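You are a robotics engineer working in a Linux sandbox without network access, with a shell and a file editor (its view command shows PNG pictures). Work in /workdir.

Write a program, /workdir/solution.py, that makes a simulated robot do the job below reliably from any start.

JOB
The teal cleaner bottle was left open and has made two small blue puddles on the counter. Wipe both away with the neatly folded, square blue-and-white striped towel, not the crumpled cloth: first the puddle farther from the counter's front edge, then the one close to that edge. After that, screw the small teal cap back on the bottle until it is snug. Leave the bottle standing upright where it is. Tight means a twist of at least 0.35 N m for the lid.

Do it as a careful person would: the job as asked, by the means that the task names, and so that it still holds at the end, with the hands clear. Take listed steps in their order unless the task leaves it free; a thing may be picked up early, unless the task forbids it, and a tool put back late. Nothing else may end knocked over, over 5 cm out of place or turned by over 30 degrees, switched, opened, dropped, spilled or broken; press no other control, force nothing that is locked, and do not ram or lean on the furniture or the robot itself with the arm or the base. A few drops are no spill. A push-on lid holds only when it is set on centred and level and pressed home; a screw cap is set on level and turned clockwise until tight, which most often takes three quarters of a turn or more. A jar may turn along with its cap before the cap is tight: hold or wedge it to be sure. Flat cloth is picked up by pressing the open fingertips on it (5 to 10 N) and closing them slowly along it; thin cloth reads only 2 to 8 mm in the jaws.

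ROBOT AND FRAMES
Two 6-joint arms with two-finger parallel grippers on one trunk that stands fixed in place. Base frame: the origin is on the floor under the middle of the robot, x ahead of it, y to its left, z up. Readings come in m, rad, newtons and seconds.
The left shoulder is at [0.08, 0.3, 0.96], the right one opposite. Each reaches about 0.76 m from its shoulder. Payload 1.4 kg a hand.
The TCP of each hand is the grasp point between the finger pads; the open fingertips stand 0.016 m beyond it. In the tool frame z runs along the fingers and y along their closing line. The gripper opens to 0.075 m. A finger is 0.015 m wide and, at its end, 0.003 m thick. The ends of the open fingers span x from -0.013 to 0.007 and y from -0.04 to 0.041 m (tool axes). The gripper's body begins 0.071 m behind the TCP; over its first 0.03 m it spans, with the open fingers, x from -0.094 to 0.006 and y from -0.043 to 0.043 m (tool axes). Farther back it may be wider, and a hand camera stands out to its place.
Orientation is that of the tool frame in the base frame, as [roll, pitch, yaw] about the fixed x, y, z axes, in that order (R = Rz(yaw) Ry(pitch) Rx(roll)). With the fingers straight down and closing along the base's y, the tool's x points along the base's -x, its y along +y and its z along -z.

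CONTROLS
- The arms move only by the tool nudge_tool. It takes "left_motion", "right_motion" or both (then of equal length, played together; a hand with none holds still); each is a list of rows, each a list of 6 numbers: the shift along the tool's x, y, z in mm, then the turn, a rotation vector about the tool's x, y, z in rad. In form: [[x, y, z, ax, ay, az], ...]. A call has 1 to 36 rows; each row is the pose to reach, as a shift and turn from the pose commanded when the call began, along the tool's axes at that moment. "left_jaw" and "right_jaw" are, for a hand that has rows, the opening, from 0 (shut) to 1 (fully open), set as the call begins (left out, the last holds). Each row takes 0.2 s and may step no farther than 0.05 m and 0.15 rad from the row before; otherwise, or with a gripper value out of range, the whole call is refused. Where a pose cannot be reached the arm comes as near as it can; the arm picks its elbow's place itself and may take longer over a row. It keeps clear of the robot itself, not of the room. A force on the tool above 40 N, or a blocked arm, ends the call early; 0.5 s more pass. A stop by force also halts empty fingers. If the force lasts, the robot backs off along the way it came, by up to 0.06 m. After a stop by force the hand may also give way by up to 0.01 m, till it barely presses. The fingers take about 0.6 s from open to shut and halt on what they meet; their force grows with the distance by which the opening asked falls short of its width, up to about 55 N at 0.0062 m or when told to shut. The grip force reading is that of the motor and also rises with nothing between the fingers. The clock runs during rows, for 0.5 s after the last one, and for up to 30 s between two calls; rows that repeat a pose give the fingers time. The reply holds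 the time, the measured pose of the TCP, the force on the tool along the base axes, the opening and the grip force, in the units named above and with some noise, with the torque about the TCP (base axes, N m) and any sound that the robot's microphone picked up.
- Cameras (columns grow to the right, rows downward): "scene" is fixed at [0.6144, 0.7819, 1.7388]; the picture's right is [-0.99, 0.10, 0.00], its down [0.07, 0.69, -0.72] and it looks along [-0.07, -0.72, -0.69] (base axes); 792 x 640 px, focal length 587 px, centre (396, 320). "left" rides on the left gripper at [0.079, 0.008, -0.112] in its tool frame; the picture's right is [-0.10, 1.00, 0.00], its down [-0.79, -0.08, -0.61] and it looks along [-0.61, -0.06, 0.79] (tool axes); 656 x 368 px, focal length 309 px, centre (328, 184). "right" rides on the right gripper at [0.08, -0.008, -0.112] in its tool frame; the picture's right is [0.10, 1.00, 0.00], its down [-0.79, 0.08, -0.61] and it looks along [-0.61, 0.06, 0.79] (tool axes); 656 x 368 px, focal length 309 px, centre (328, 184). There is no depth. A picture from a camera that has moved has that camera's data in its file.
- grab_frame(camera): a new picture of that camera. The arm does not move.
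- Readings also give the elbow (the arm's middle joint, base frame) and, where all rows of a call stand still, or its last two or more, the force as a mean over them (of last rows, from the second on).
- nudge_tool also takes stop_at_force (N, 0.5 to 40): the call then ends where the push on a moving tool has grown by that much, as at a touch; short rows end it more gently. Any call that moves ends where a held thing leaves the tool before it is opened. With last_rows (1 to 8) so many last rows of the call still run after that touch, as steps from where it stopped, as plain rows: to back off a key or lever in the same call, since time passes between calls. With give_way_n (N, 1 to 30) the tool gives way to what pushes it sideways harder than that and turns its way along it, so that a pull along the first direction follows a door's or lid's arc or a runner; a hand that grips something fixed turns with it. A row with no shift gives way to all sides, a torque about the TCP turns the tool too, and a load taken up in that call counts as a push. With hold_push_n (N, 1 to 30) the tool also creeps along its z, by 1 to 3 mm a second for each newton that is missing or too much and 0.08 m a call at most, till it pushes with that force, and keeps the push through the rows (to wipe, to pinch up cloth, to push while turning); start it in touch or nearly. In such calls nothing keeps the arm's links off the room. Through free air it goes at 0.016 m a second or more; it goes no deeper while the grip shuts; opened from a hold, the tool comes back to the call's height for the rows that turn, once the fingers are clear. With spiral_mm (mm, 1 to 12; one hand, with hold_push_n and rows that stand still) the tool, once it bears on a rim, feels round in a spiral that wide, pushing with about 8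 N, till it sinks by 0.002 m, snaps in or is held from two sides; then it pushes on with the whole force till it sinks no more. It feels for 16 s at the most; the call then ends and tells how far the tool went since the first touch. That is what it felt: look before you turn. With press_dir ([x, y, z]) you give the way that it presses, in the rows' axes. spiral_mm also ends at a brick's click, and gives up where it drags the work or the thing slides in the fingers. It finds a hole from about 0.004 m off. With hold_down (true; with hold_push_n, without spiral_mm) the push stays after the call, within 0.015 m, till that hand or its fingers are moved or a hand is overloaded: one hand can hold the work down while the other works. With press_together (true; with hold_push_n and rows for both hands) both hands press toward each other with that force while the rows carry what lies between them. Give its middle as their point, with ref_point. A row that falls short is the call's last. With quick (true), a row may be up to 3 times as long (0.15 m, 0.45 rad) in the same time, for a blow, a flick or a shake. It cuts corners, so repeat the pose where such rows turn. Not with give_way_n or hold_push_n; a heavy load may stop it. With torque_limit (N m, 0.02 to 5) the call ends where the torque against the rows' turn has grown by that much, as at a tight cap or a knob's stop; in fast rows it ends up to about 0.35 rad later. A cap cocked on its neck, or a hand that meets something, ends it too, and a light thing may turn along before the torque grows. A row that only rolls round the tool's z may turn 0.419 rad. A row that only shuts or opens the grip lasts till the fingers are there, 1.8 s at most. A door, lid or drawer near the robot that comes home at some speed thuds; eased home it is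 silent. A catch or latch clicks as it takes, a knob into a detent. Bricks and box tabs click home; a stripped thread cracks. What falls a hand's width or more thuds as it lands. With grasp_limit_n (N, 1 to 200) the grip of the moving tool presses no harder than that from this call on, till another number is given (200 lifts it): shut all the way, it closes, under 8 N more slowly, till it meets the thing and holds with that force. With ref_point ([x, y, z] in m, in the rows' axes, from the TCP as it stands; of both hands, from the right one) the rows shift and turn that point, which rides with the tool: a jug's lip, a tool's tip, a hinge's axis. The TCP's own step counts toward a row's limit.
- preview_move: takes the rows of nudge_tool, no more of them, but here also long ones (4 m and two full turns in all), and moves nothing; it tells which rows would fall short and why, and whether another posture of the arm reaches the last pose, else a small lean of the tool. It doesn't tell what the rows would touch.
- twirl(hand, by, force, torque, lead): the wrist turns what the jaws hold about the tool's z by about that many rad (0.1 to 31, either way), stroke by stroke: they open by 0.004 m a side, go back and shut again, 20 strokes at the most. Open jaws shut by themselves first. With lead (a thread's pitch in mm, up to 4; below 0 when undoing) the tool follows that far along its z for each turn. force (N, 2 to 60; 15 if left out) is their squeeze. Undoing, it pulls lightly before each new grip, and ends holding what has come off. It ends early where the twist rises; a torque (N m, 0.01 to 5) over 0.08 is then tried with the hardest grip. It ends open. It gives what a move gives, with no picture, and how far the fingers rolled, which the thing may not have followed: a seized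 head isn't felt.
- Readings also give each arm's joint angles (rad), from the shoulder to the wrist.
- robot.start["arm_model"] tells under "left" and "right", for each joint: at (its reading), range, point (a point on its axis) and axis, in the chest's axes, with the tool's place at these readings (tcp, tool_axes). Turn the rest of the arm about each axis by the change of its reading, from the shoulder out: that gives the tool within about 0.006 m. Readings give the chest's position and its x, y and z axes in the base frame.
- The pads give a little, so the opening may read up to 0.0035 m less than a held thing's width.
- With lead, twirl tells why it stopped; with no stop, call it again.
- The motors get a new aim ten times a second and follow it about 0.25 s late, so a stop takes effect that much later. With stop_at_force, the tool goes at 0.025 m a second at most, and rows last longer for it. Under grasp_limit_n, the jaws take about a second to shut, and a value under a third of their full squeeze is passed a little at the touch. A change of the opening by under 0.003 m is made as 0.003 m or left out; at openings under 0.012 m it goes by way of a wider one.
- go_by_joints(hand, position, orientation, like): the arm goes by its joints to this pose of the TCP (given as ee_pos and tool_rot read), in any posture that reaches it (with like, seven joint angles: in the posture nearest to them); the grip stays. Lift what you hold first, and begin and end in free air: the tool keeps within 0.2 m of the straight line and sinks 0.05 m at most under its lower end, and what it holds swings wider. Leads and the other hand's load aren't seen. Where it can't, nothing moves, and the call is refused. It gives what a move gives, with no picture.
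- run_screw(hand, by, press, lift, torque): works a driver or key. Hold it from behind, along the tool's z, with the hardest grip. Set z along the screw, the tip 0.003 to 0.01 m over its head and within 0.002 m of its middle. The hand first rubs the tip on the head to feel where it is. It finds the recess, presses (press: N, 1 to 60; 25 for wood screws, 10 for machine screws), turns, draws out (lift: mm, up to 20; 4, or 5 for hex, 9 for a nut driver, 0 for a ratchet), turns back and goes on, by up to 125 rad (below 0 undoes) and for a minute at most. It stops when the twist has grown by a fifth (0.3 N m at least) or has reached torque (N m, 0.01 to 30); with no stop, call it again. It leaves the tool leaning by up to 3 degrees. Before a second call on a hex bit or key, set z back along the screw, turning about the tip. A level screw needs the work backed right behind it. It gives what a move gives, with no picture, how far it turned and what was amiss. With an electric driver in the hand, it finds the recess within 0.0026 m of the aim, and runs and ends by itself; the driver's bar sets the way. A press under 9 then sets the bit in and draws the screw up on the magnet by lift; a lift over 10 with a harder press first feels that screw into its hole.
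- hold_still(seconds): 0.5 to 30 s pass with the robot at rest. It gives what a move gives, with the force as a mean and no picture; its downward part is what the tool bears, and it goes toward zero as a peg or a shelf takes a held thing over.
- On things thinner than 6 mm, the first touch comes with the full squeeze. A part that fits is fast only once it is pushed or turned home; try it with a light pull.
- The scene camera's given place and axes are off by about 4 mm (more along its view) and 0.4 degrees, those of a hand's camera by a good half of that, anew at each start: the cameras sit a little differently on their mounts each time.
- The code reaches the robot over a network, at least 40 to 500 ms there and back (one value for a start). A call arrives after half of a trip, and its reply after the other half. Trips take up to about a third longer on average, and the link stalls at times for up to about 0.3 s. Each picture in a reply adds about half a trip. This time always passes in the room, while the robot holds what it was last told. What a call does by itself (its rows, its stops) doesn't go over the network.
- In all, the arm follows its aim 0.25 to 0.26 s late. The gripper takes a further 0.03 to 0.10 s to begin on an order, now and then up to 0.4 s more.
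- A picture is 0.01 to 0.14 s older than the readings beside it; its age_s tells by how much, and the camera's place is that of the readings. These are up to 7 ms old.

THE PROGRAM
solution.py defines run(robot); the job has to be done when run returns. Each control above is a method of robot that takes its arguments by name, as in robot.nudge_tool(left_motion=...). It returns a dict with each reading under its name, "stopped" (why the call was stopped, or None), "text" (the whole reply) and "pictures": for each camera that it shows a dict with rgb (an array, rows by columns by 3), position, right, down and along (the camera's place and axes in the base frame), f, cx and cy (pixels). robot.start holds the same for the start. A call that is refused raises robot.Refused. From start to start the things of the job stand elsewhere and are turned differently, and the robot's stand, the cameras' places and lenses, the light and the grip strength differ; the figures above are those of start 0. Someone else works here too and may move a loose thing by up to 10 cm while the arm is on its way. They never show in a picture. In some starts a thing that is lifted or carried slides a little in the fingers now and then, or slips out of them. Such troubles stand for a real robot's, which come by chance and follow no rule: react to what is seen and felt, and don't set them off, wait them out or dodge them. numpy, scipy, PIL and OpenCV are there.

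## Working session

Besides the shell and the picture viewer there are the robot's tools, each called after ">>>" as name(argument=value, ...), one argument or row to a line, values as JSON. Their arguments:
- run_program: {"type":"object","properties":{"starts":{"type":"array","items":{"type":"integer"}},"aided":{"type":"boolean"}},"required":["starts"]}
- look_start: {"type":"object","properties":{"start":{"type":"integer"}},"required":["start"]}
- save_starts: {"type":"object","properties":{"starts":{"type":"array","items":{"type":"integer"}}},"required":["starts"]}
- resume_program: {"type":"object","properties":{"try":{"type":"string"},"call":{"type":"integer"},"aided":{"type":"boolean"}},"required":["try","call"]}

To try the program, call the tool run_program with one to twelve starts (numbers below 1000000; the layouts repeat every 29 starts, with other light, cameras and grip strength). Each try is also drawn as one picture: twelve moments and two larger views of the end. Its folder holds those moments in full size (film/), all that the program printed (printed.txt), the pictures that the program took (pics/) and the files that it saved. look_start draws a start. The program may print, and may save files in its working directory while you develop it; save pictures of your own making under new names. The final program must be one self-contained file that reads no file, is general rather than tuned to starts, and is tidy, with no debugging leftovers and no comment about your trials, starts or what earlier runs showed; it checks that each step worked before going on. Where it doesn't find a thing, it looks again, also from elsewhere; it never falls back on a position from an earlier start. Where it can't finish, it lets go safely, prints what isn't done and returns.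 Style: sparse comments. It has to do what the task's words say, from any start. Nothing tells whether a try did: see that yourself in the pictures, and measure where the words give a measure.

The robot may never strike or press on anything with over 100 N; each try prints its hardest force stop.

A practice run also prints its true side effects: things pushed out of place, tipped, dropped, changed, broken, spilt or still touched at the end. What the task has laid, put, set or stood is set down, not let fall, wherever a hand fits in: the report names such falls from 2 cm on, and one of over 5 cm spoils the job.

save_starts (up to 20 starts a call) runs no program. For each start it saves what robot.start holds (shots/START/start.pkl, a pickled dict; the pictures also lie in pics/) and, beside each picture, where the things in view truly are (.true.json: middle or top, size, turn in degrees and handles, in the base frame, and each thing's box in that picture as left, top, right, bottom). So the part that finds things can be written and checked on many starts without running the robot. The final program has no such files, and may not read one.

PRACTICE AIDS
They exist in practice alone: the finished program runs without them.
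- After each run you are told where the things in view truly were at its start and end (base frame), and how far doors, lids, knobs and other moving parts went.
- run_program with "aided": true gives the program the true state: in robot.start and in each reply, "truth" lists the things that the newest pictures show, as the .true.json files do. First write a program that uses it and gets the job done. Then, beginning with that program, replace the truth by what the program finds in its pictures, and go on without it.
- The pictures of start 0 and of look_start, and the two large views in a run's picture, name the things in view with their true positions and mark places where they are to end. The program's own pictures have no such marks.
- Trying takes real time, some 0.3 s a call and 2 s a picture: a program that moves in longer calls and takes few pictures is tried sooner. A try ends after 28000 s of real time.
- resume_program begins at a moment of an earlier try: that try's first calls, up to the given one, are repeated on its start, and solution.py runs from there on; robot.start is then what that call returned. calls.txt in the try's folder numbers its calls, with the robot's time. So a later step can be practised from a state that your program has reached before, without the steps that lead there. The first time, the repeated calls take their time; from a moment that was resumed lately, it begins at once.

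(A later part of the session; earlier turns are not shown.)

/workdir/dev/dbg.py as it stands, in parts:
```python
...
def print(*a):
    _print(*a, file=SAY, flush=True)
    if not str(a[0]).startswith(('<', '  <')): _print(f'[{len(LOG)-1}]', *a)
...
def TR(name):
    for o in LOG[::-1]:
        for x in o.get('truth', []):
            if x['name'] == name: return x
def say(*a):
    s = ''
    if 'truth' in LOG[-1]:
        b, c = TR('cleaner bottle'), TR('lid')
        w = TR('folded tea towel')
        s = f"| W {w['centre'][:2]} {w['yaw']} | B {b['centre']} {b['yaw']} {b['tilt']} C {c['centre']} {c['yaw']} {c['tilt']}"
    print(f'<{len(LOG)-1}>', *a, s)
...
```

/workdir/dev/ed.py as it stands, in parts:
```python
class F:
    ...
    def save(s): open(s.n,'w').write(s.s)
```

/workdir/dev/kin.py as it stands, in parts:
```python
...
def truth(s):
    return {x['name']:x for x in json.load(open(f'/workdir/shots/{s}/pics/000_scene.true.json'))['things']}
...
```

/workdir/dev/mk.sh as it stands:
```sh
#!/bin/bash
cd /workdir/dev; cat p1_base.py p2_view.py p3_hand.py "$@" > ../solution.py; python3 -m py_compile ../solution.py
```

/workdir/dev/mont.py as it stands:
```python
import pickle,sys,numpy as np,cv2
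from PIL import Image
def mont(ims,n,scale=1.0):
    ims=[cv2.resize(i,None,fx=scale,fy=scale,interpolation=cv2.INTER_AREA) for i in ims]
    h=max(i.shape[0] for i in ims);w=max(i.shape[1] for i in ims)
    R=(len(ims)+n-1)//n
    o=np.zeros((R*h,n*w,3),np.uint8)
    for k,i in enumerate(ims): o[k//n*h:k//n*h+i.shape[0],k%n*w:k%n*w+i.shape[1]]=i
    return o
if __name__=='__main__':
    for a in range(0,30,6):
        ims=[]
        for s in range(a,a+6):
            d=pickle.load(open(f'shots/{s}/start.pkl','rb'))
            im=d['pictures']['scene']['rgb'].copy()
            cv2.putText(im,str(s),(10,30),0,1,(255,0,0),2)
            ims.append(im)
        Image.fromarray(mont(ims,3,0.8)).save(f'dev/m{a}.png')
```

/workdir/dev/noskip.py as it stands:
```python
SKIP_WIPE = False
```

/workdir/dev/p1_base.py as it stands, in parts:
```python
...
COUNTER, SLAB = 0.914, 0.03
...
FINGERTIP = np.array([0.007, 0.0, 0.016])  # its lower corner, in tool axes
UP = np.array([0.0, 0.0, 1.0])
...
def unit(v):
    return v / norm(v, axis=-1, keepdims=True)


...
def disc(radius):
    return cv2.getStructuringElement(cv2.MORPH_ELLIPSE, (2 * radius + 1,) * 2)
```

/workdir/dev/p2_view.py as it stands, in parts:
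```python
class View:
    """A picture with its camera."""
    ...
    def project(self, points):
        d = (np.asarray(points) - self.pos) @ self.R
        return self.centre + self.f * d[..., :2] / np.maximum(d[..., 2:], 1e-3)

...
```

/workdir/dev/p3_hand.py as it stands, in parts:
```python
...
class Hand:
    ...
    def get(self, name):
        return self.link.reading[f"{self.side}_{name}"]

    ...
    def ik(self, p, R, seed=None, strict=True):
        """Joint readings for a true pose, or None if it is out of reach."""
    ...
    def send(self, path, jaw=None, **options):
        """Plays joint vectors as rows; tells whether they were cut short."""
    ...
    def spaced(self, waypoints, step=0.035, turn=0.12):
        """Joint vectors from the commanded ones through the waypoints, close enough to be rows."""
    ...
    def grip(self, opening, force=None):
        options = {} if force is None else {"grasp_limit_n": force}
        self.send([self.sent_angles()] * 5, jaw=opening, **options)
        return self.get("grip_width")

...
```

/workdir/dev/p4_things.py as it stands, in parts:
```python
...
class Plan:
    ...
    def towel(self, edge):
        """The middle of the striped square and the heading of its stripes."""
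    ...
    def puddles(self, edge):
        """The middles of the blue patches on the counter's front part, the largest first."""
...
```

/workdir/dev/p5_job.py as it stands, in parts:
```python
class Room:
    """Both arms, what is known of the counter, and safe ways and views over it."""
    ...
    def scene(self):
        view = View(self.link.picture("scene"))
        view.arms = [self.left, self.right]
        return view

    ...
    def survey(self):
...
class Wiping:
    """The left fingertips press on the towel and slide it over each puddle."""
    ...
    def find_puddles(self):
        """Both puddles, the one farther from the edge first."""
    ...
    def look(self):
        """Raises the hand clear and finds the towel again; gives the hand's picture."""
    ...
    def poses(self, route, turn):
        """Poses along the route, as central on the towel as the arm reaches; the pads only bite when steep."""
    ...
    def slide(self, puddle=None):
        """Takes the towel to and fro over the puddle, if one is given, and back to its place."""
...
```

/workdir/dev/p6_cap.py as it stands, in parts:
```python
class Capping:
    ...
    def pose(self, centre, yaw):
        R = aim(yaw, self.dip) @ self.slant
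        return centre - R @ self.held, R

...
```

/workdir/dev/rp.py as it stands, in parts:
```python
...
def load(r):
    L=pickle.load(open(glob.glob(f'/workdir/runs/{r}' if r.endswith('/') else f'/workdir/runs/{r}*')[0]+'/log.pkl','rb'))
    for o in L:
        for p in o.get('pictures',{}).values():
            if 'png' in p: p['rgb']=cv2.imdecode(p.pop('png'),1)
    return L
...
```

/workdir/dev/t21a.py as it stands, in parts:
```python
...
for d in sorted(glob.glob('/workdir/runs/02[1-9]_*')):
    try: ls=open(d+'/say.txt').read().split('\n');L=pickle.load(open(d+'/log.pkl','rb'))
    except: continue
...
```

View /workdir/dev/v.png

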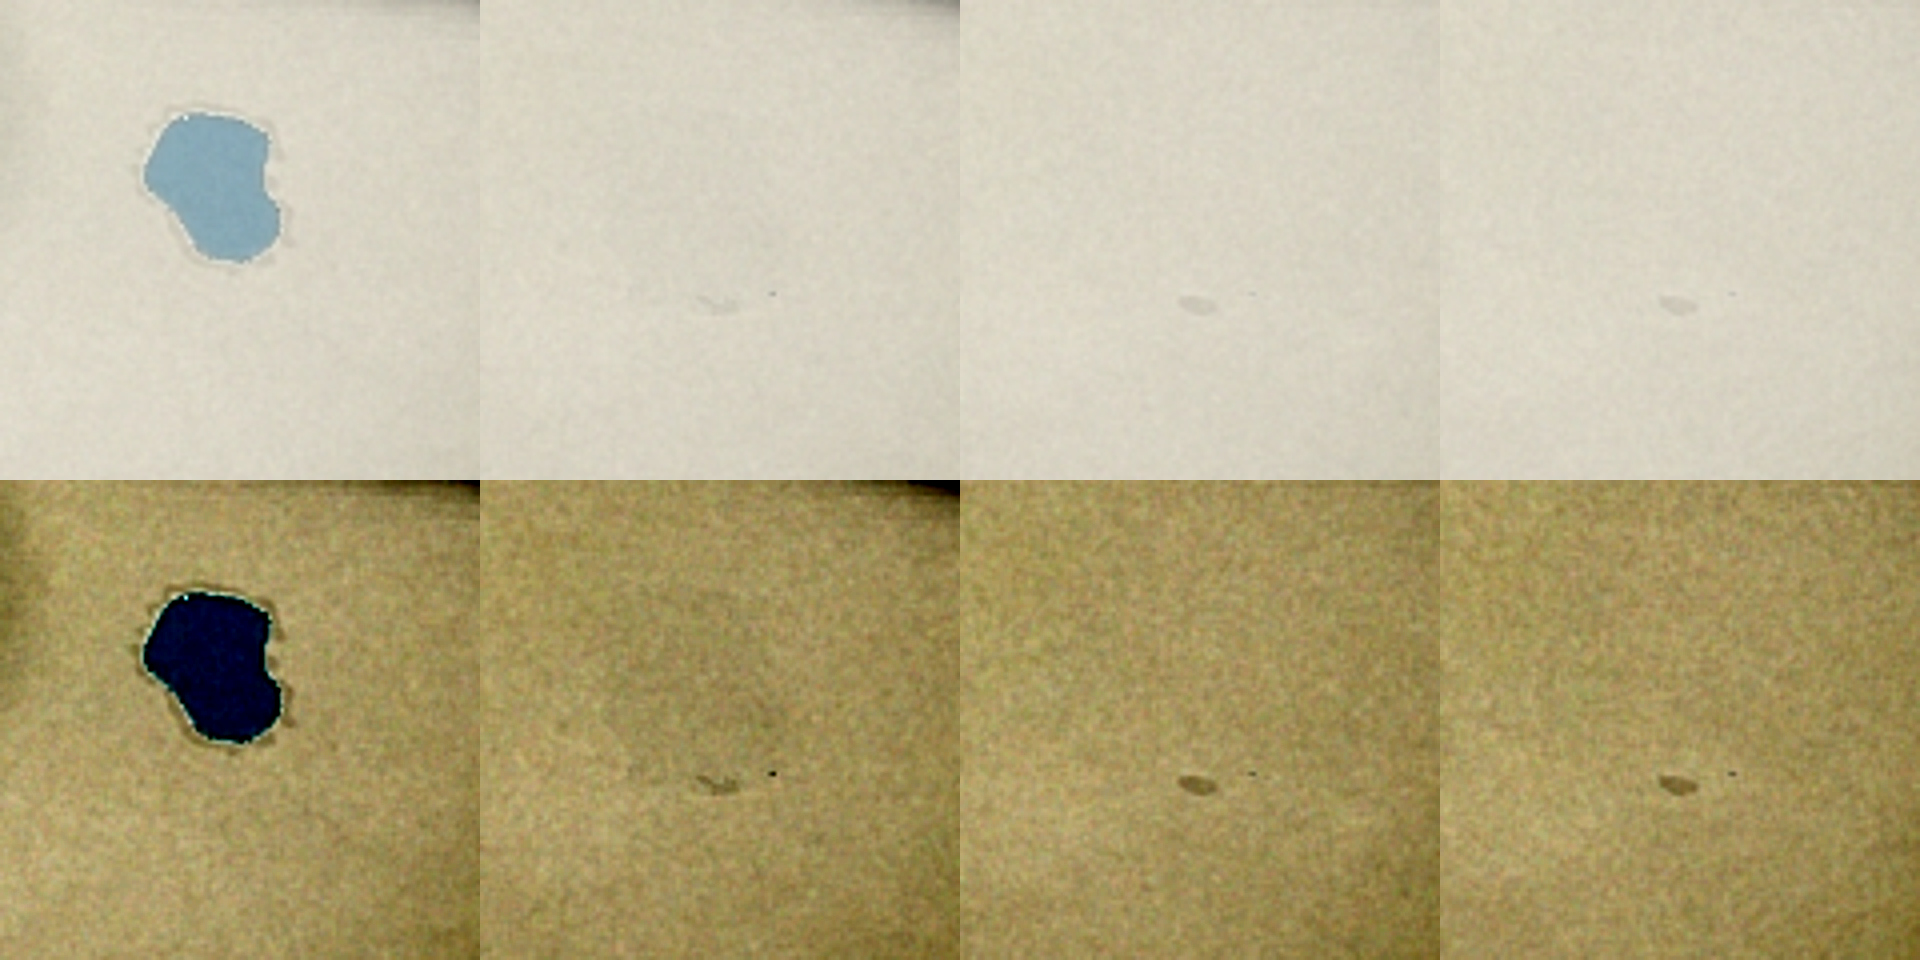

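```bash
cd /workdir/dev; cat > t24.py <<'EOF'
import sys,json,re,os
from rp import *
def V(p):
    d=json.load(open(p[:-3]+'json'));d['rgb']=np.array(Image.open(p).convert('RGB'));return View(d)
tiles=[]
for d in sorted(sum((glob.glob(f'/workdir/runs/{g}') for g in sys.argv[1:]),[])):
    t=open(d+'/say.txt').read()
    m=re.search(r'puddles \[array\(\[(.*?)\]\), array\(\[(.*?)\]\)',t)
    if not m: continue
    P=[np.array([float(x) for x in g.split(',')]) for g in m.groups()]
    sc=sorted(glob.glob(d+'/pics/*scene.png'))
    a,b=V(sc[1]),V(sc[-1])
    row=[]
    for p in P:
        X,Y=np.arange(p[0]+.08,p[0]-.08,-.00125)[:128],np.arange(p[1]+.12,p[1]-.12,-.00125)[:192]
        G=np.stack(np.meshgrid(X,Y,[COUNTER],indexing='ij'),-1)[:,:,0]
        im=cv2.remap(b.rgb,b.project(G).astype(np.float32),None,cv2.INTER_LINEAR).astype(float)
        i0=cv2.remap(a.rgb,a.project(G).astype(np.float32),None,cv2.INTER_LINEAR).astype(float)
        r=cv2.GaussianBlur(im,(0,0),1)/(cv2.GaussianBlur(i0,(0,0),1)+1)
        blue=(i0[...,2]-i0[...,0])-np.median(i0[...,2]-i0[...,0])>20
        blue=cv2.dilate(blue.astype(np.uint8),disc(7))>0
        own=cv2.GaussianBlur(im,(0,0),1)/np.median(im.reshape(-1,3),0)
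        r=r/np.median(r[~blue],0)
        r[blue]=own[blue]/np.median(own[blue],0)
        row.append(np.clip(160+(r-1)*1100,0,255).astype(np.uint8))
    r=np.ascontiguousarray(np.pad(np.hstack(row),((2,2),(2,2),(0,0))));cv2.putText(r,d.split('/')[-1],(3,14),0,.45,(255,0,0),1);tiles.append(r)
while len(tiles)%4: tiles.append(tiles[0]*0)
Image.fromarray(np.vstack([np.hstack(tiles[i:i+4]) for i in range(0,len(tiles),4)])).save('v.png')
EOF
python3 t24.py '041_*' '042_*' '044_*'
```

```text
(no output)
```

View /workdir/dev/v.png

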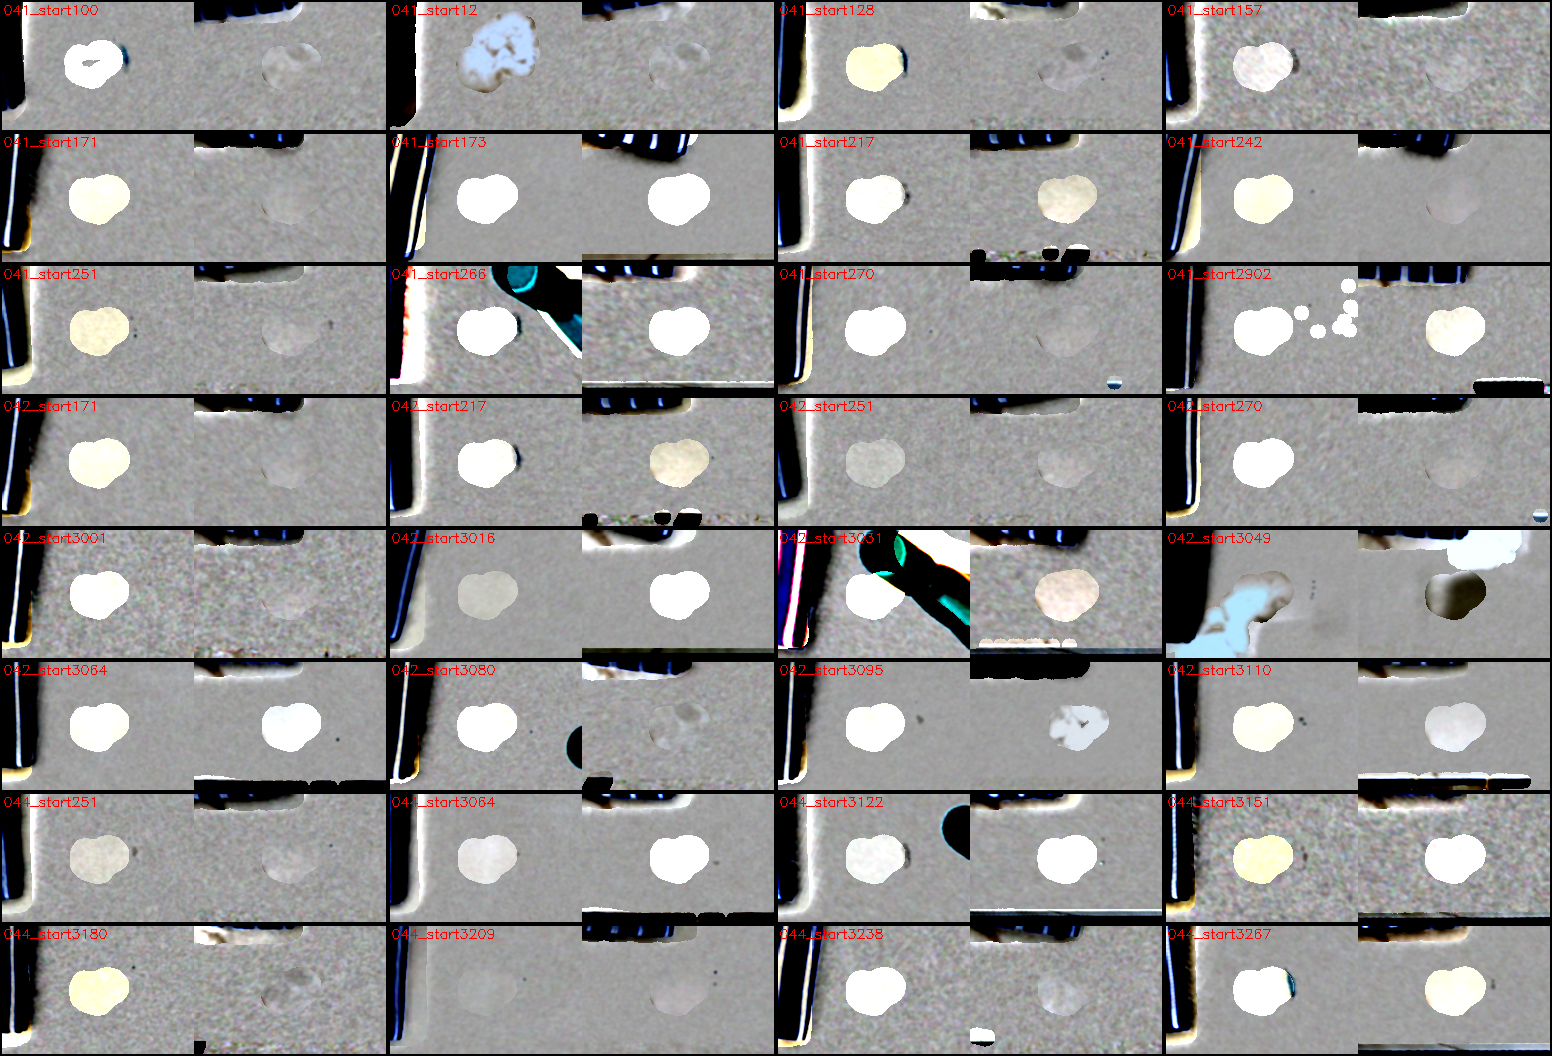

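```bash
cd /workdir/dev; cat > t25.py <<'EOF'
import sys,json,re,os
from rp import *
def V(p):
    d=json.load(open(p[:-3]+'json'));d['rgb']=np.array(Image.open(p).convert('RGB'));return View(d)
tiles=[]
for d in sorted(sum((glob.glob(f'/workdir/runs/{g}') for g in sys.argv[1:]),[])):
    t=open(d+'/say.txt').read()
    m=re.search(r'puddles \[array\(\[(.*?)\]\), array\(\[(.*?)\]\)',t)
    P=[np.array([float(x) for x in g.split(',')]) for g in m.groups()]
    sc=sorted(glob.glob(d+'/pics/*scene.png'))
    a,b=V(sc[1]),V(sc[-1])
    p=P[0];row=[]
    X,Y=np.arange(p[0]+.06,p[0]-.06,-.0005)[:240],np.arange(p[1]+.06,p[1]-.09,-.0005)[:300]
    G=np.stack(np.meshgrid(X,Y,[COUNTER],indexing='ij'),-1)[:,:,0]
    for v in (a,b): row.append(cv2.remap(v.rgb,v.project(G).astype(np.float32),None,cv2.INTER_CUBIC))
    r=np.ascontiguousarray(np.pad(np.hstack(row),((2,2),(2,2),(0,0))));cv2.putText(r,d.split('/')[-1],(3,14),0,.45,(255,0,0),1);tiles.append(r)
    print(d,P,re.findall(r'> hold (\S+ \S+)',t),re.findall(r'> wet (\S+)',t))
while len(tiles)%3: tiles.append(tiles[0]*0)
Image.fromarray(np.vstack([np.hstack(tiles[i:i+3]) for i in range(0,len(tiles),3)])).save('v.png')
EOF
python3 t25.py 041_start100 041_start128 041_start157 041_start217 041_start266 042_start217 044_start3122 044_start3267 042_start3049
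```

```text
/workdir/runs/041_start100 [array([0.7142, 0.1592]), array([0.59  , 0.2644])] ['0.06 47', '0.06 47', '0.06 47'] ['0.0', '0.0']
/workdir/runs/041_start128 [array([0.6646, 0.1137]), array([0.5368, 0.2127])] ['0.02 49', '0.02 49'] ['0.0', '0.0']
/workdir/runs/041_start157 [array([0.653 , 0.1138]), array([0.5237, 0.2121])] ['0.01 50', '0.01 50'] ['0.0', '0.0']
/workdir/runs/041_start217 [array([0.657 , 0.1134]), array([0.5284, 0.2101])] ['0.01 50', '0.01 50'] ['0.0', '0.0']
/workdir/runs/041_start266 [array([0.6558, 0.1138]), array([0.5279, 0.2124])] ['0.01 50', '0.01 50'] ['0.0', '0.0']
/workdir/runs/042_start217 [array([0.657 , 0.1134]), array([0.5284, 0.2101])] ['0.01 50', '0.01 50'] ['0.0', '0.0']
/workdir/runs/042_start3049 [array([0.5125, 0.0806]), array([0.3831, 0.1813])] ['0 56', '0 56', '0 56'] ['0.0', '0.0']
/workdir/runs/044_start3122 [array([0.6655, 0.1249]), array([0.5353, 0.2228])] ['0.01 50', '0.02 49'] ['0.0', '0.0']
/workdir/runs/044_start3267 [array([0.6542, 0.1266]), array([0.5248, 0.2261])] ['0.01 50', '0.01 50', '0.01 50'] ['0.0', '0.0']
```

View /workdir/dev/v.png

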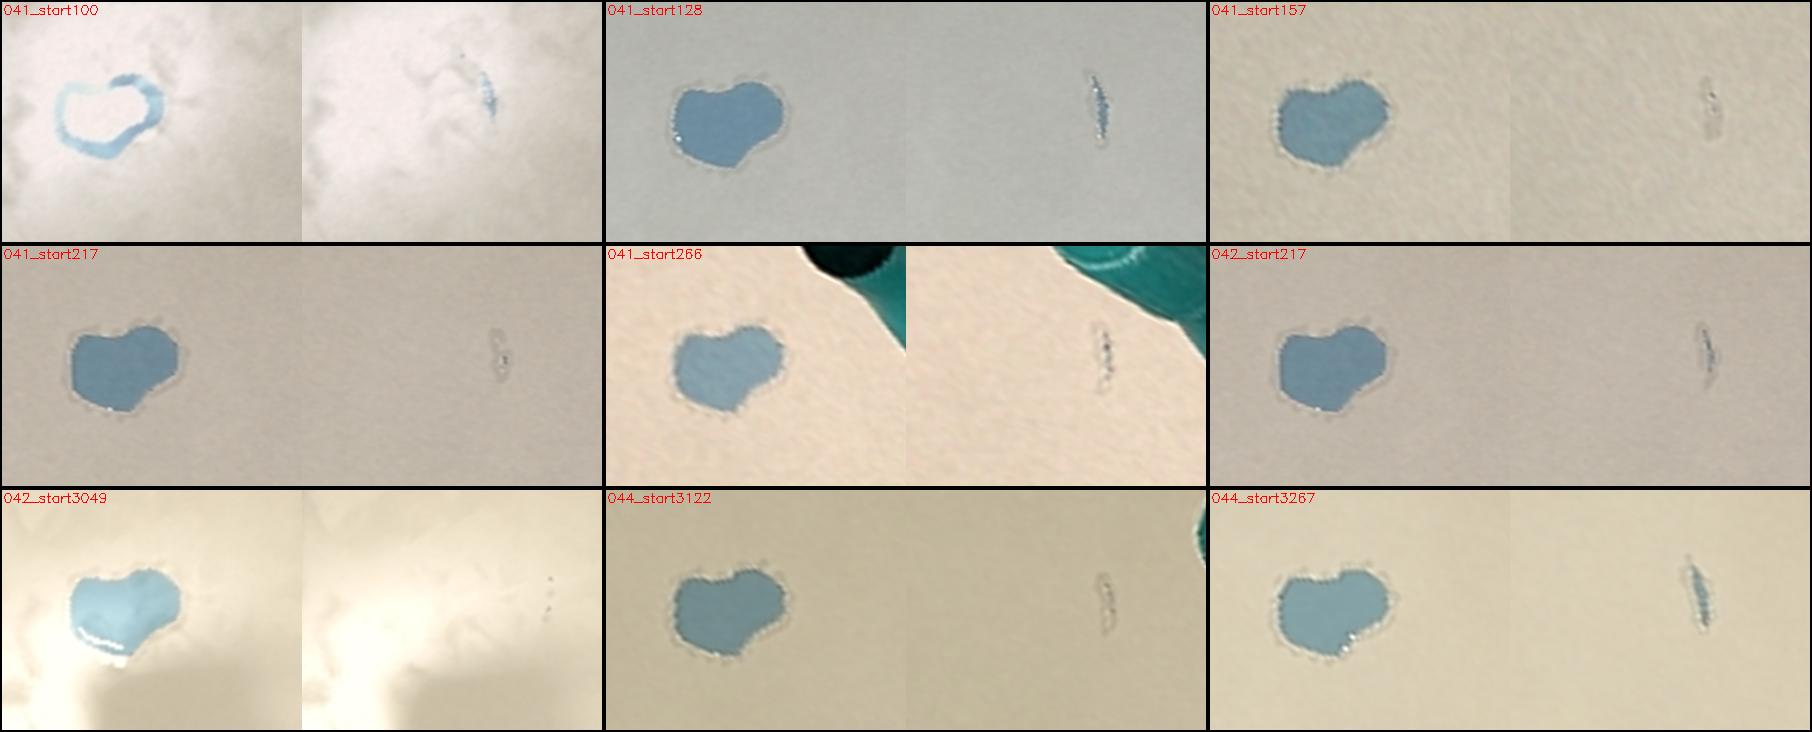

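```bash
cd /workdir/dev; cat t15.py; cat kin.py | head -30; cat > t26.py <<'EOF'
from rp import *
from kin import truth
import re
seen={}
for d in sorted(glob.glob('/workdir/runs/0[234]*_start*')):
    try: t=open(d+'/say.txt').read()
    except: continue
    m=re.search(r'puddles \[array\(\[(.*?)\]\), array\(\[(.*?)\]\)',t)
    if not m: continue
    s=int(d.split('start')[-1])%29
    seen.setdefault(s,[]).append([[float(x) for x in g.split(',')] for g in m.groups()])
for s in range(29):
    T={}
    for k in (58,29,0):
        try: T.update(truth(s+k))
        except Exception as e: pass
    P=np.median(seen[s],0) if s in seen else None
    f=lambda n: np.array(T[n]['centre'][:2]) if n in T else np.full(2,np.nan)
    print(s,None if P is None else P.round(3).tolist(),'towel',f('folded tea towel'),'cap',f('lid'),'bottle',f('cleaner bottle'), None if P is None else ('cap-far',(f('lid')-P[0]).round(3),'b-far',(f('cleaner bottle')-P[0]).round(3)), [(n,T[n]['centre'][:2]) for n in T if n not in('lid','cleaner bottle','folded tea towel','dish cloth') and 'drawer' not in n and 'door' not in n])
EOF
python3 t26.py
```

```text
from rp import *
from kin import truth,start
import sys
rows=[]
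for s in (map(int,sys.argv[1:]) if sys.argv[1:] else range(100)):
    d=start(s);T=truth(s) if 'folded tea towel' in truth(s) else truth(s%29)
    w=np.array(T['folded tea towel']['centre'][:2]);edge=w[0]-0.223
    link=FL(d);v=View(d['pictures']['scene'])
    for side in('left','right'): Hand(link,side).cover(v)
    b=find_bottle(v)
    if b is not None: hide_bottle(v,b)
    P=Plan(v);e=P.edge(0.125)
    true=[w+[-0.02,-0.165],w+[-0.15,-0.065]]
    pud=P.puddles(edge)
    tag=[min(range(2),key=lambda k:norm(p-true[k])) if min(norm(p-t) for t in true)<0.035 else str(p.round(2)) for p in pud]
    near=[norm(P.points[...,:2]-t,axis=-1)<0.05 for t in true]
    vis=[round(float(P.seen[norm(P.points[...,:2]-t,axis=-1)<0.025].mean()),1) for t in true]
    zone=(P.points[...,0]>edge+.01)&(P.points[...,0]<edge+.3)&(P.points[...,1]<w[1]+.05)&(P.points[...,1]>w[1]-.3)
    stray=(P.wet()>0)&zone&~near[0]&~near[1]
    core=[(P.blue>0.12)&(norm(P.points[...,:2]-p,axis=-1)<0.012) for p,t in zip(pud,tag) if t in(0,1)]
    col=[np.round([np.median(c[m]) for c in(P.r,P.g,P.b,P.blue)],2) for m in core if m.any()]
    rows+=col
    bt=T['cleaner bottle'];be=None if b is None else np.r_[(b[:2]-bt['centre'][:2])*1e3,np.degrees(wrap(b[3]-rad(bt['yaw']),np.pi))].round()
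    tw=Plan(v,COUNTER+TOWEL_H/2).towel(edge);te=None if tw is None else ((tw[0]-w)*1e3).round()
    cap=find_cap(v);ce=None if cap is None else ((cap[:2]-truth(s%29)['lid']['centre'][:2])*1e3).round()
    bad=any(t not in(0,1) for t in tag) or any(vis[k]>0.7 and k not in tag for k in(0,1)) or stray.sum()>8 or e is None or abs(e-edge)>0.025 or be is None or np.abs(be[:2]).max()>25 or abs(be[2])>8 or (te is not None and np.abs(te).max()>35) or (ce is not None and np.abs(ce).max()>30)
    if bad: print(s,tag,'vis',vis,'stray',stray.sum(),'edge',None if e is None else round((e-edge)*1e3),'bottle',be,'towel',te,'cap',ce,'sat',int((v.rgb.min(2)>245).sum()))
print(np.percentile(np.array(rows),[0,2,50,98,100],axis=0))
import numpy as np, pickle, json
from scipy.spatial.transform import Rotation as Rot
class Arm:
    def __init__(s,m,chest=np.array([0,0,0.96])):
        k=[0,1,3,4,5,6]
        s.at=np.array(m['at'])[k]; s.ax=np.array(m['axis'])[k]; s.ax/=np.linalg.norm(s.ax,axis=1)[:,None]
        s.pt=np.array(m['point'])[k]+chest; s.rng=np.array(m['range'])[k]
        s.p0=np.array(m['tcp'])+chest; s.R0=Rot.from_matrix(np.array(m['tool_axes']).T).as_matrix()
    def fk(s,q,full=False):
        R=np.eye(3);t=np.zeros(3);A=[];P=[]
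        Rs=Rot.from_rotvec(s.ax*(q-s.at)[:,None]).as_matrix()
        for i in range(6):
            A.append(R@s.ax[i]);P.append(R@s.pt[i]+t)
            t=t+R@(s.pt[i]-Rs[i]@s.pt[i]);R=R@Rs[i]
        p=R@s.p0+t
        if full: return p,R@s.R0,np.array(A),np.array(P)
        return p,R@s.R0
    def ik(s,p,R,q0=None,it=60):
        q=s.at.copy() if q0 is None else q0.copy()
        for _ in range(it):
            pp,RR,A,P=s.fk(q,True)
            e=np.r_[p-pp,0.2*Rot.from_matrix(R@RR.T).as_rotvec()]
            if np.linalg.norm(e)<1e-4:break
            J=np.vstack([np.cross(A,pp-P).T,0.2*A.T])
            dq=np.linalg.solve(J.T@J+1e-4*np.eye(6),J.T@e)
            dq*=min(1,0.4/np.abs(dq).max())
            q=np.clip(q+dq,s.rng[:,0],s.rng[:,1])
        return q,np.linalg.norm(e)
def tool(yaw,pitch,roll=0):
    z=np.array([np.cos(yaw)*np.cos(pitch),np.sin(yaw)*np.cos(pitch),-np.sin(pitch)])
0 [[0.664, 0.181], [0.537, 0.289]] towel [0.68 0.35] cap [ 0.55 -0.03] bottle [ 0.537 -0.099] ('cap-far', array([-0.114, -0.211]), 'b-far', array([-0.127, -0.28 ])) [('mug', [0.805, -0.33])]
1 [[0.655, 0.181], [0.525, 0.281]] towel [0.68 0.35] cap [ 0.55 -0.03] bottle [ 0.644 -0.222] ('cap-far', array([-0.105, -0.211]), 'b-far', array([-0.011, -0.403])) [('mug', [0.805, -0.33])]
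2 [[0.656, 0.136], [0.536, 0.233]] towel [0.68 0.3 ] cap [ 0.55 -0.08] bottle [ 0.543 -0.16 ] ('cap-far', array([-0.106, -0.217]), 'b-far', array([-0.113, -0.296])) [('mug', [0.805, -0.38])]
3 [[0.51, 0.085], [0.381, 0.186]] towel [0.53 0.25] cap [ 0.4  -0.13] bottle [ 0.532 -0.206] ('cap-far', array([-0.11 , -0.215]), 'b-far', array([ 0.022, -0.291])) [('mug', [0.655, -0.43])]
4 [[0.514, 0.081], [0.384, 0.183]] towel [0.53 0.25] cap [ 0.4  -0.13] bottle [ 0.617 -0.27 ] ('cap-far', array([-0.114, -0.212]), 'b-far', array([ 0.103, -0.352])) [('mug', [0.655, -0.43])]
5 [[0.652, 0.126], [0.523, 0.225]] towel [0.68 0.3 ] cap [ 0.55 -0.08] bottle [ 0.564 -0.193] ('cap-far', array([-0.102, -0.206]), 'b-far', array([-0.088, -0.319])) [('mug', [0.805, -0.38])]
6 [[0.66, 0.131], [0.53, 0.231]] towel [0.68 0.3 ] cap [ 0.55 -0.08] bottle [ 0.694 -0.213] ('cap-far', array([-0.109, -0.211]), 'b-far', array([ 0.034, -0.344])) [('mug', [0.805, -0.38])]
7 [[0.659, 0.13], [0.528, 0.23]] towel [0.68 0.3 ] cap [ 0.55 -0.08] bottle [ 0.557 -0.335] ('cap-far', array([-0.109, -0.21 ]), 'b-far', array([-0.102, -0.465])) []
8 [[0.51, 0.081], [0.379, 0.182]] towel [0.53 0.25] cap [ 0.4  -0.13] bottle [ 0.558 -0.273] ('cap-far', array([-0.11 , -0.211]), 'b-far', array([ 0.048, -0.354])) [('mug', [0.655, -0.43])]
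9 [[0.661, 0.185], [0.53, 0.284]] towel [0.68 0.35] cap [ 0.55 -0.03] bottle [ 0.673 -0.148] ('cap-far', array([-0.111, -0.215]), 'b-far', array([ 0.012, -0.333])) [('mug', [0.805, -0.33]), ('front box flap', [0.515, 0.926]), ('cardboard box', [0.548, 0.924])]
10 [[0.658, 0.179], [0.528, 0.279]] towel [0.68 0.35] cap [ 0.55 -0.03] bottle [ 0.631 -0.084] ('cap-far', array([-0.107, -0.209]), 'b-far', array([-0.026, -0.263])) [('mug', [0.805, -0.33])]
11 [[0.668, 0.093], [0.535, 0.193]] towel [0.68 0.25] cap [ 0.55 -0.13] bottle [ 0.551 -0.368] ('cap-far', array([-0.118, -0.223]), 'b-far', array([-0.117, -0.461])) []
12 [[0.651, 0.133], [0.519, 0.235]] towel [0.68 0.3 ] cap [ 0.55 -0.08] bottle [ 0.627 -0.282] ('cap-far', array([-0.101, -0.213]), 'b-far', array([-0.024, -0.415])) [('mug', [0.805, -0.38])]
13 [[0.713, 0.183], [0.582, 0.283]] towel [0.73 0.35] cap [ 0.6  -0.03] bottle [ 0.66  -0.236] ('cap-far', array([-0.113, -0.213]), 'b-far', array([-0.053, -0.419])) []
14 [[0.657, 0.123], [0.528, 0.223]] towel [0.68 0.3 ] cap [ 0.55 -0.08] bottle [ 0.533 -0.304] ('cap-far', array([-0.107, -0.203]), 'b-far', array([-0.124, -0.427])) []
15 [[0.66, 0.13], [0.53, 0.228]] towel [0.68 0.3 ] cap [ 0.55 -0.08] bottle [ 0.541 -0.172] ('cap-far', array([-0.11, -0.21]), 'b-far', array([-0.119, -0.302])) [('mug', [0.805, -0.38])]
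16 [[0.504, 0.078], [0.373, 0.178]] towel [0.53 0.25] cap [ 0.4  -0.13] bottle [ 0.527 -0.268] ('cap-far', array([-0.104, -0.208]), 'b-far', array([ 0.023, -0.346])) [('mug', [0.655, -0.43])]
17 [[0.656, 0.08], [0.527, 0.18]] towel [0.68 0.25] cap [ 0.55 -0.13] bottle [ 0.679 -0.218] ('cap-far', array([-0.106, -0.211]), 'b-far', array([ 0.023, -0.298])) [('mug', [0.805, -0.43])]
18 [[0.663, 0.127], [0.533, 0.226]] towel [0.68 0.3 ] cap [ 0.55 -0.08] bottle [ 0.606 -0.223] ('cap-far', array([-0.113, -0.207]), 'b-far', array([-0.057, -0.35 ])) []
19 [[0.665, 0.127], [0.535, 0.226]] towel [0.68 0.3 ] cap [ 0.55 -0.08] bottle [ 0.55  -0.199] ('cap-far', array([-0.115, -0.207]), 'b-far', array([-0.115, -0.326])) [('mug', [0.805, -0.38])]
20 [[0.649, 0.026], [0.52, 0.126]] towel [0.68 0.2 ] cap [ 0.55 -0.18] bottle [ 0.587 -0.272] ('cap-far', array([-0.099, -0.206]), 'b-far', array([-0.062, -0.298])) []
21 [[0.664, 0.127], [0.533, 0.234]] towel [0.68 0.3 ] cap [ 0.55 -0.08] bottle [ 0.624 -0.337] ('cap-far', array([-0.114, -0.207]), 'b-far', array([-0.04 , -0.464])) [('mug', [0.805, -0.38])]
22 [[0.658, 0.072], [0.529, 0.17]] towel [0.68 0.25] cap [ 0.55 -0.13] bottle [ 0.638 -0.28 ] ('cap-far', array([-0.108, -0.202]), 'b-far', array([-0.02 , -0.352])) [('mug', [0.805, -0.43])]
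23 [[0.659, 0.125], [0.528, 0.223]] towel [0.68 0.3 ] cap [ 0.55 -0.08] bottle [ 0.588 -0.193] ('cap-far', array([-0.109, -0.205]), 'b-far', array([-0.071, -0.318])) [('mug', [0.805, -0.38])]
24 [[0.661, 0.132], [0.531, 0.231]] towel [0.68 0.3 ] cap [ 0.55 -0.08] bottle [ 0.615 -0.218] ('cap-far', array([-0.111, -0.212]), 'b-far', array([-0.046, -0.35 ])) [('mug', [0.805, -0.38])]
25 [[0.658, 0.123], [0.528, 0.223]] towel [0.68 0.3 ] cap [ 0.55 -0.08] bottle [ 0.532 -0.243] ('cap-far', array([-0.108, -0.203]), 'b-far', array([-0.126, -0.366])) []
26 [[0.663, 0.143], [0.533, 0.245]] towel [0.68 0.3 ] cap [ 0.55 -0.08] bottle [ 0.646 -0.204] ('cap-far', array([-0.113, -0.223]), 'b-far', array([-0.017, -0.347])) [('mug', [0.805, -0.38])]
27 [[0.671, 0.131], [0.54, 0.232]] towel [0.68 0.3 ] cap [ 0.55 -0.08] bottle [ 0.648 -0.251] ('cap-far', array([-0.121, -0.211]), 'b-far', array([-0.023, -0.382])) [('mug', [0.805, -0.38])]
28 [[0.673, 0.19], [0.542, 0.289]] towel [0.68 0.35] cap [ 0.55 -0.03] bottle [ 0.644 -0.054] ('cap-far', array([-0.123, -0.22 ]), 'b-far', array([-0.029, -0.244])) [('mug', [0.805, -0.33])]
```

```bash
cd /workdir/dev; cat > e11.py <<'EOF'


def run(robot):
    room = Room(robot)
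    w = Wiping(room)
    room.survey()
    w.puddles = w.find_puddles()
    say('puddles', w.puddles)
    w.look()
    drag = w.drag

    def watched(poses, q):
        ys = np.array([p[1] for p, _ in poses])
        k = int(ys.argmin())
        q = drag(poses[:k + 1], q)
        room.scene(); say('end of stroke', w.hand.pose()[0], poses[k][0])
        return drag(poses[k:], q)

    w.drag = watched
    puddle = w.puddles[0]
    for beyond in (-0.07, -0.04, -0.01, 0.02, 0.05):
        def route(puddle, home):
            middle = w.towel[0]
            x = np.clip(puddle[0] + 0.02, room.edge + 0.085, home[0] - 0.025)
            return [middle] + [np.array([x, y]) for y in (middle[1], puddle[1] - beyond, home[1])] + [home]
        w.route = route
        w.slide(puddle)
        w.look()
        say('after', beyond)
EOF
./mk.sh p4_things.py p5_job.py p6_cap.py e11.py noskip.py dbg.py; echo ok
```

```text
ok
```

>>> run_program(
  starts=[3267,128],
  aided=true,
)

```text
start 3267: the program ran to its end; ended at 159 s after 92 calls; force stops 0; side effects: none; picture: runs/045_start3267/film.png
truly, at the start (base frame, m): folded tea towel middle [0.68, 0.3, 0.922], turned -90.0 degrees; cleaner bottle middle [0.55, -0.199, 1.038], turned -82.0 degrees; lid middle [0.55, -0.08, 0.926], turned -90.0 degrees; utensil drawer middle [0.688, 0.228, 0.727], slid to 0.0 (shut 0.0, open 0.42); towel drawer middle [0.687, -0.44, 0.725], slid to 0.0 (shut 0.0, open 0.42); dish cloth middle [0.702, 0.532, 0.927], its own corners [[0.622, 0.569, 0.915], [0.635, 0.51, 0.916], [0.769, 0.43, 0.915], [0.778, 0.639, 0.915]], 53% lying open; mug middle [0.805, -0.38, 0.961], turned -120.0 degrees
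truly, at the end (base frame, m): folded tea towel middle [0.689, 0.304, 0.922], turned -85.0 degrees; cleaner bottle middle [0.55, -0.199, 1.038], turned -82.0 degrees; lid middle [0.55, -0.08, 0.926], turned -90.0 degrees
truly, parts that move: utensil drawer slides from 0 (shut) to 420 (open) mm: 0 at the start, 0 to 0 on the way, 0 at the end; towel drawer slides from 0 (shut) to 420 (open) mm: 0 at the start, 0 to 0 on the way, 0 at the end

start 128: the program ran to its end; ended at 147 s after 91 calls; force stops 0; side effects: none; picture: runs/045_start128/film.png
truly, at the start (base frame, m): folded tea towel middle [0.68, 0.3, 0.922], turned -90.0 degrees; cleaner bottle middle [0.627, -0.282, 1.038], turned 148.0 degrees; lid middle [0.55, -0.08, 0.926], turned -90.0 degrees; utensil drawer middle [0.688, 0.228, 0.727], slid to 0.0 (shut 0.0, open 0.42); towel drawer middle [0.687, -0.44, 0.725], slid to 0.0 (shut 0.0, open 0.42); dish cloth middle [0.702, 0.532, 0.927], its own corners [[0.622, 0.569, 0.915], [0.635, 0.51, 0.916], [0.769, 0.43, 0.915], [0.778, 0.639, 0.915]], 53% lying open
truly, at the end (base frame, m): folded tea towel middle [0.687, 0.303, 0.922], turned -100.0 degrees; cleaner bottle middle [0.627, -0.282, 1.038], turned 148.0 degrees; lid middle [0.55, -0.08, 0.926], turned -90.0 degrees
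truly, parts that move: utensil drawer slides from 0 (shut) to 420 (open) mm: 0 at the start, 0 to 0 on the way, 0 at the end; towel drawer slides from 0 (shut) to 420 (open) mm: 0 at the start, 0 to 0 on the way, 0 at the end
```

```bash
cd /workdir/dev; cat > t27.py <<'EOF'
import sys,re
from rp import *
rows=[]
for r in sys.argv[1:]:
    L=load(r);t=open(glob.glob(f'/workdir/runs/{r}*')[0]+'/say.txt').read()
    m=re.search(r'puddles \[array\(\[(.*?)\]\)',t);p=np.array([float(x) for x in m.group(1).split(',')])
    X,Y=np.arange(p[0]+.12,p[0]-.12,-.001)[:240],np.arange(p[1]+.16,p[1]-.16,-.001)[:320]
    G=np.stack(np.meshgrid(X,Y,[COUNTER],indexing='ij'),-1)[:,:,0]
    for key in ('end of stroke','after'):
        row=[]
        for l in t.split('\n'):
            if f'> {key}' in l:
                i=int(l[1:l.index('>')]);print(r,re.sub(r'\| B.*','',l),p)
                while 'scene' not in L[i].get('pictures',{}): i-=1
                v=View(L[i]['pictures']['scene'])
                row.append(np.pad(cv2.remap(v.rgb,v.project(G).astype(np.float32),None,cv2.INTER_CUBIC),((2,2),(2,2),(0,0))))
        rows.append(np.hstack(row))
Image.fromarray(np.vstack(rows)).save('v.png')
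EOF
python3 t27.py 045_start3267 045_start128
```

```text
045_start3267 <18> end of stroke [0.6301 0.2052 0.9443] [0.6321 0.1978 0.9478] | W [0.66, 0.239] -84.0  [0.6542 0.1266]
045_start3267 <33> end of stroke [0.6321 0.1774 0.9442] [0.6321 0.168  0.9478] | W [0.663, 0.216] -80.0  [0.6542 0.1266]
045_start3267 <49> end of stroke [0.6304 0.1466 0.944 ] [0.6322 0.1384 0.9478] | W [0.66, 0.194] -74.0  [0.6542 0.1266]
045_start3267 <66> end of stroke [0.6305 0.1179 0.9443] [0.6322 0.1087 0.9478] | W [0.661, 0.17] -69.0  [0.6542 0.1266]
045_start3267 <83> end of stroke [0.6213 0.0913 0.9435] [0.6221 0.0807 0.9477] | W [0.656, 0.151] -57.0  [0.6542 0.1266]
045_start3267 <25> after -0.07 | W [0.689, 0.306] -95.0  [0.6542 0.1266]
045_start3267 <41> after -0.04 | W [0.687, 0.308] -92.0  [0.6542 0.1266]
045_start3267 <57> after -0.01 | W [0.691, 0.311] -91.0  [0.6542 0.1266]
045_start3267 <74> after 0.02 | W [0.692, 0.31] -91.0  [0.6542 0.1266]
045_start3267 <92> after 0.05 | W [0.689, 0.304] -85.0  [0.6542 0.1266]
045_start128 <18> end of stroke [0.6443 0.1932 0.9448] [0.6462 0.1852 0.9478] | W [0.657, 0.237] -88.0  [0.6646 0.1137]
045_start128 <33> end of stroke [0.6344 0.1657 0.9449] [0.636  0.1567 0.9477] | W [0.662, 0.215] -83.0  [0.6646 0.1137]
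045_start128 <49> end of stroke [0.6343 0.1377 0.9451] [0.6361 0.1274 0.9477] | W [0.663, 0.19] -83.0  [0.6646 0.1137]
045_start128 <65> end of stroke [0.6348 0.1081 0.945 ] [0.6361 0.0979 0.9477] | W [0.663, 0.161] -81.0  [0.6646 0.1137]
045_start128 <82> end of stroke [0.6257 0.0804 0.9452] [0.6264 0.0705 0.9477] | W [0.663, 0.132] -82.0  [0.6646 0.1137]
045_start128 <25> after -0.07 | W [0.684, 0.305] -91.0  [0.6646 0.1137]
045_start128 <41> after -0.04 | W [0.689, 0.302] -96.0  [0.6646 0.1137]
045_start128 <57> after -0.01 | W [0.687, 0.3] -97.0  [0.6646 0.1137]
045_start128 <73> after 0.02 | W [0.689, 0.299] -101.0  [0.6646 0.1137]
045_start128 <91> after 0.05 | W [0.687, 0.303] -100.0  [0.6646 0.1137]
```

View /workdir/dev/v.png

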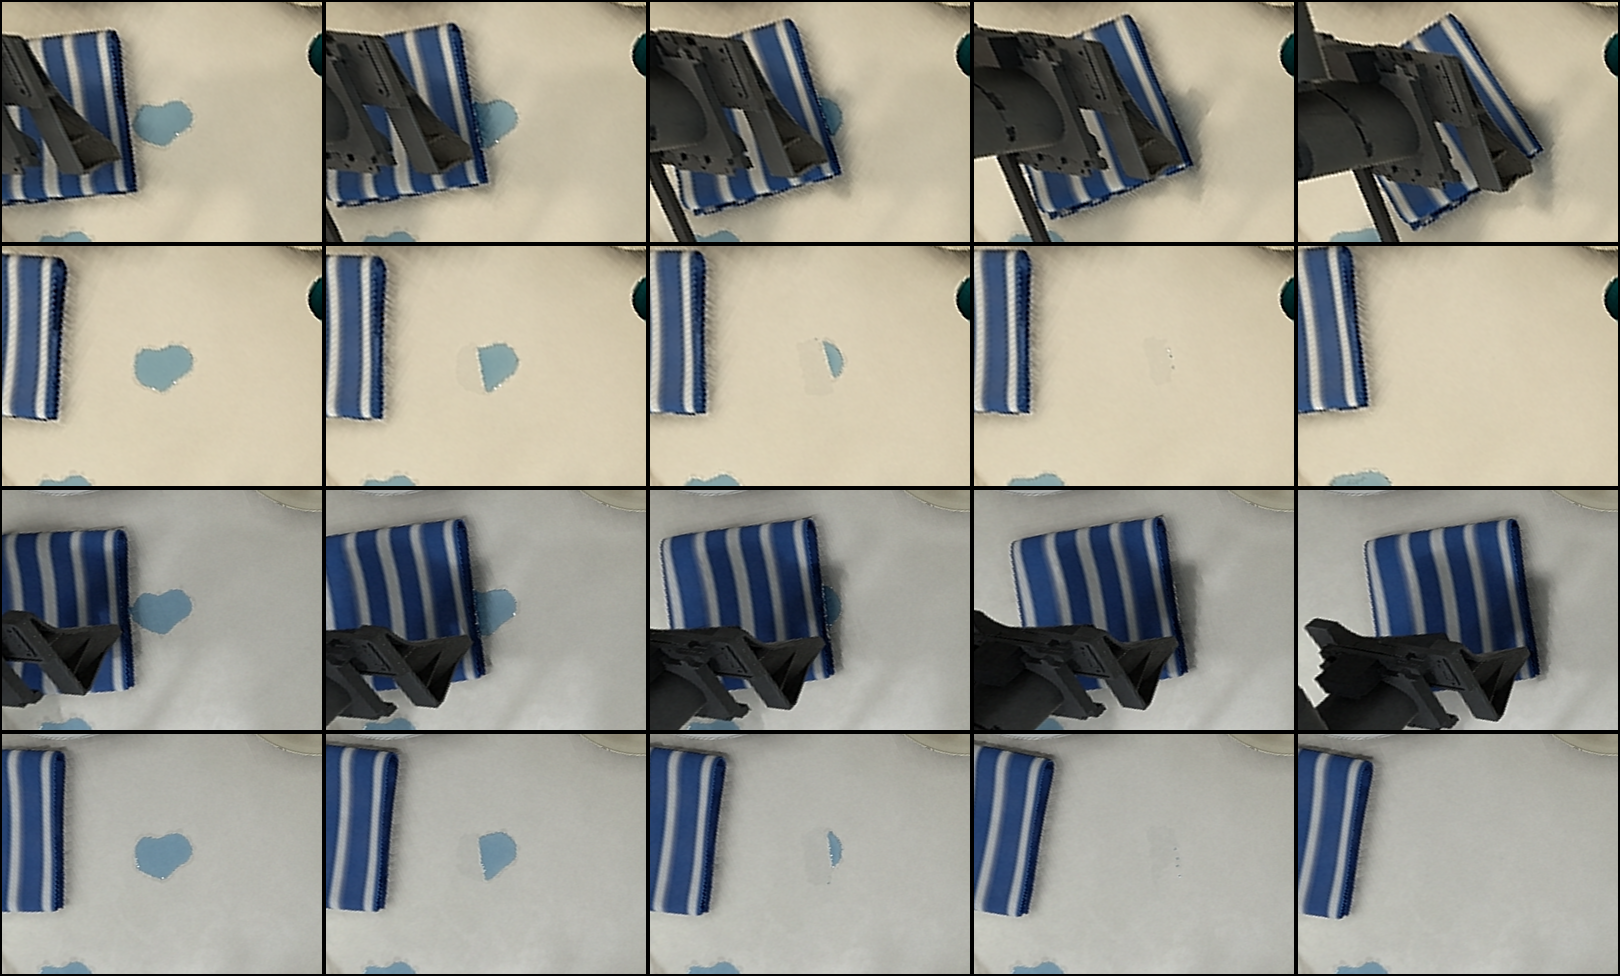

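```bash
cd /workdir/dev; cat > e12.py <<'EOF'


def run(robot):
    room = Room(robot)
    w = Wiping(room)
    room.survey()
    w.puddles = w.find_puddles()
    say('puddles', w.puddles)
    w.look()
    drag = w.drag
    cfg = {}

    def mark(tag):
        room.scene()
        t = TR('folded tea towel')
        p, R = w.hand.pose()
        tip = p + R @ FINGERTIP
        say(tag, cfg, 'tip-towel', ((tip[:2] - t['centre'][:2]) * 1e3).round(), 'z', round((tip[2] - COUNTER) * 1e3, 1))

    def fast(poses, q):
        hand = w.hand
        top = hand.pose()[0][2]
        sink = min(top - poses[0][0][2], 0.015) * UP
        k = cfg['skip']
        poses = poses[:-1][::k] + poses[-1:]
        for i in range(1, len(poses), 6):
            path = []
            for (before, _), (p, R) in zip(poses[i - 1:], poses[i:i + 6]):
                q = hand.ik(p + sink, R, q, strict=False)
                path.append(hand.load(q, w.PRESS, 0.25 * w.PRESS * unit(p - before + 1e-6 * UP)))
            hand.send(hand.spaced(path, step=cfg['step']))
        return q

    def watched(poses, q):
        ys = np.array([p[1] for p, _ in poses])
        k = int(ys.argmin())
        mark('start')
        q = fast(poses[:k // 2 + 1], q)
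        mark('half')
        q = fast(poses[k // 2:k + 1], q)
        mark('end of stroke')
        q = fast(poses[k:], q)
        mark('home')
        return q

    w.drag = watched
    puddle = w.puddles[0]
    for skip, step, press, jaw in ((1, .016, 6.5, .075), (3, .045, 6.5, .075), (1, .006, 6.5, .075), (1, .016, 4.0, .075), (1, .016, 10, .075), (1, .016, 6.5, .05), (1, .016, 6.5, .03)):
        cfg.update(skip=skip, step=step, press=press, jaw=jaw)
        w.PRESS = press
        w.hand.grip(jaw)

        def route(puddle, home):
            middle = w.towel[0]
            x = np.clip(puddle[0] + 0.02, room.edge + 0.085, home[0] - 0.025)
            return [middle] + [np.array([x, y]) for y in (middle[1], puddle[1] - 0.03, home[1])] + [home]
        w.route = route
        w.slide(puddle)
        w.look()
        say('after')
EOF
./mk.sh p4_things.py p5_job.py p6_cap.py e12.py noskip.py dbg.py; echo ok
```

```text
ok
```

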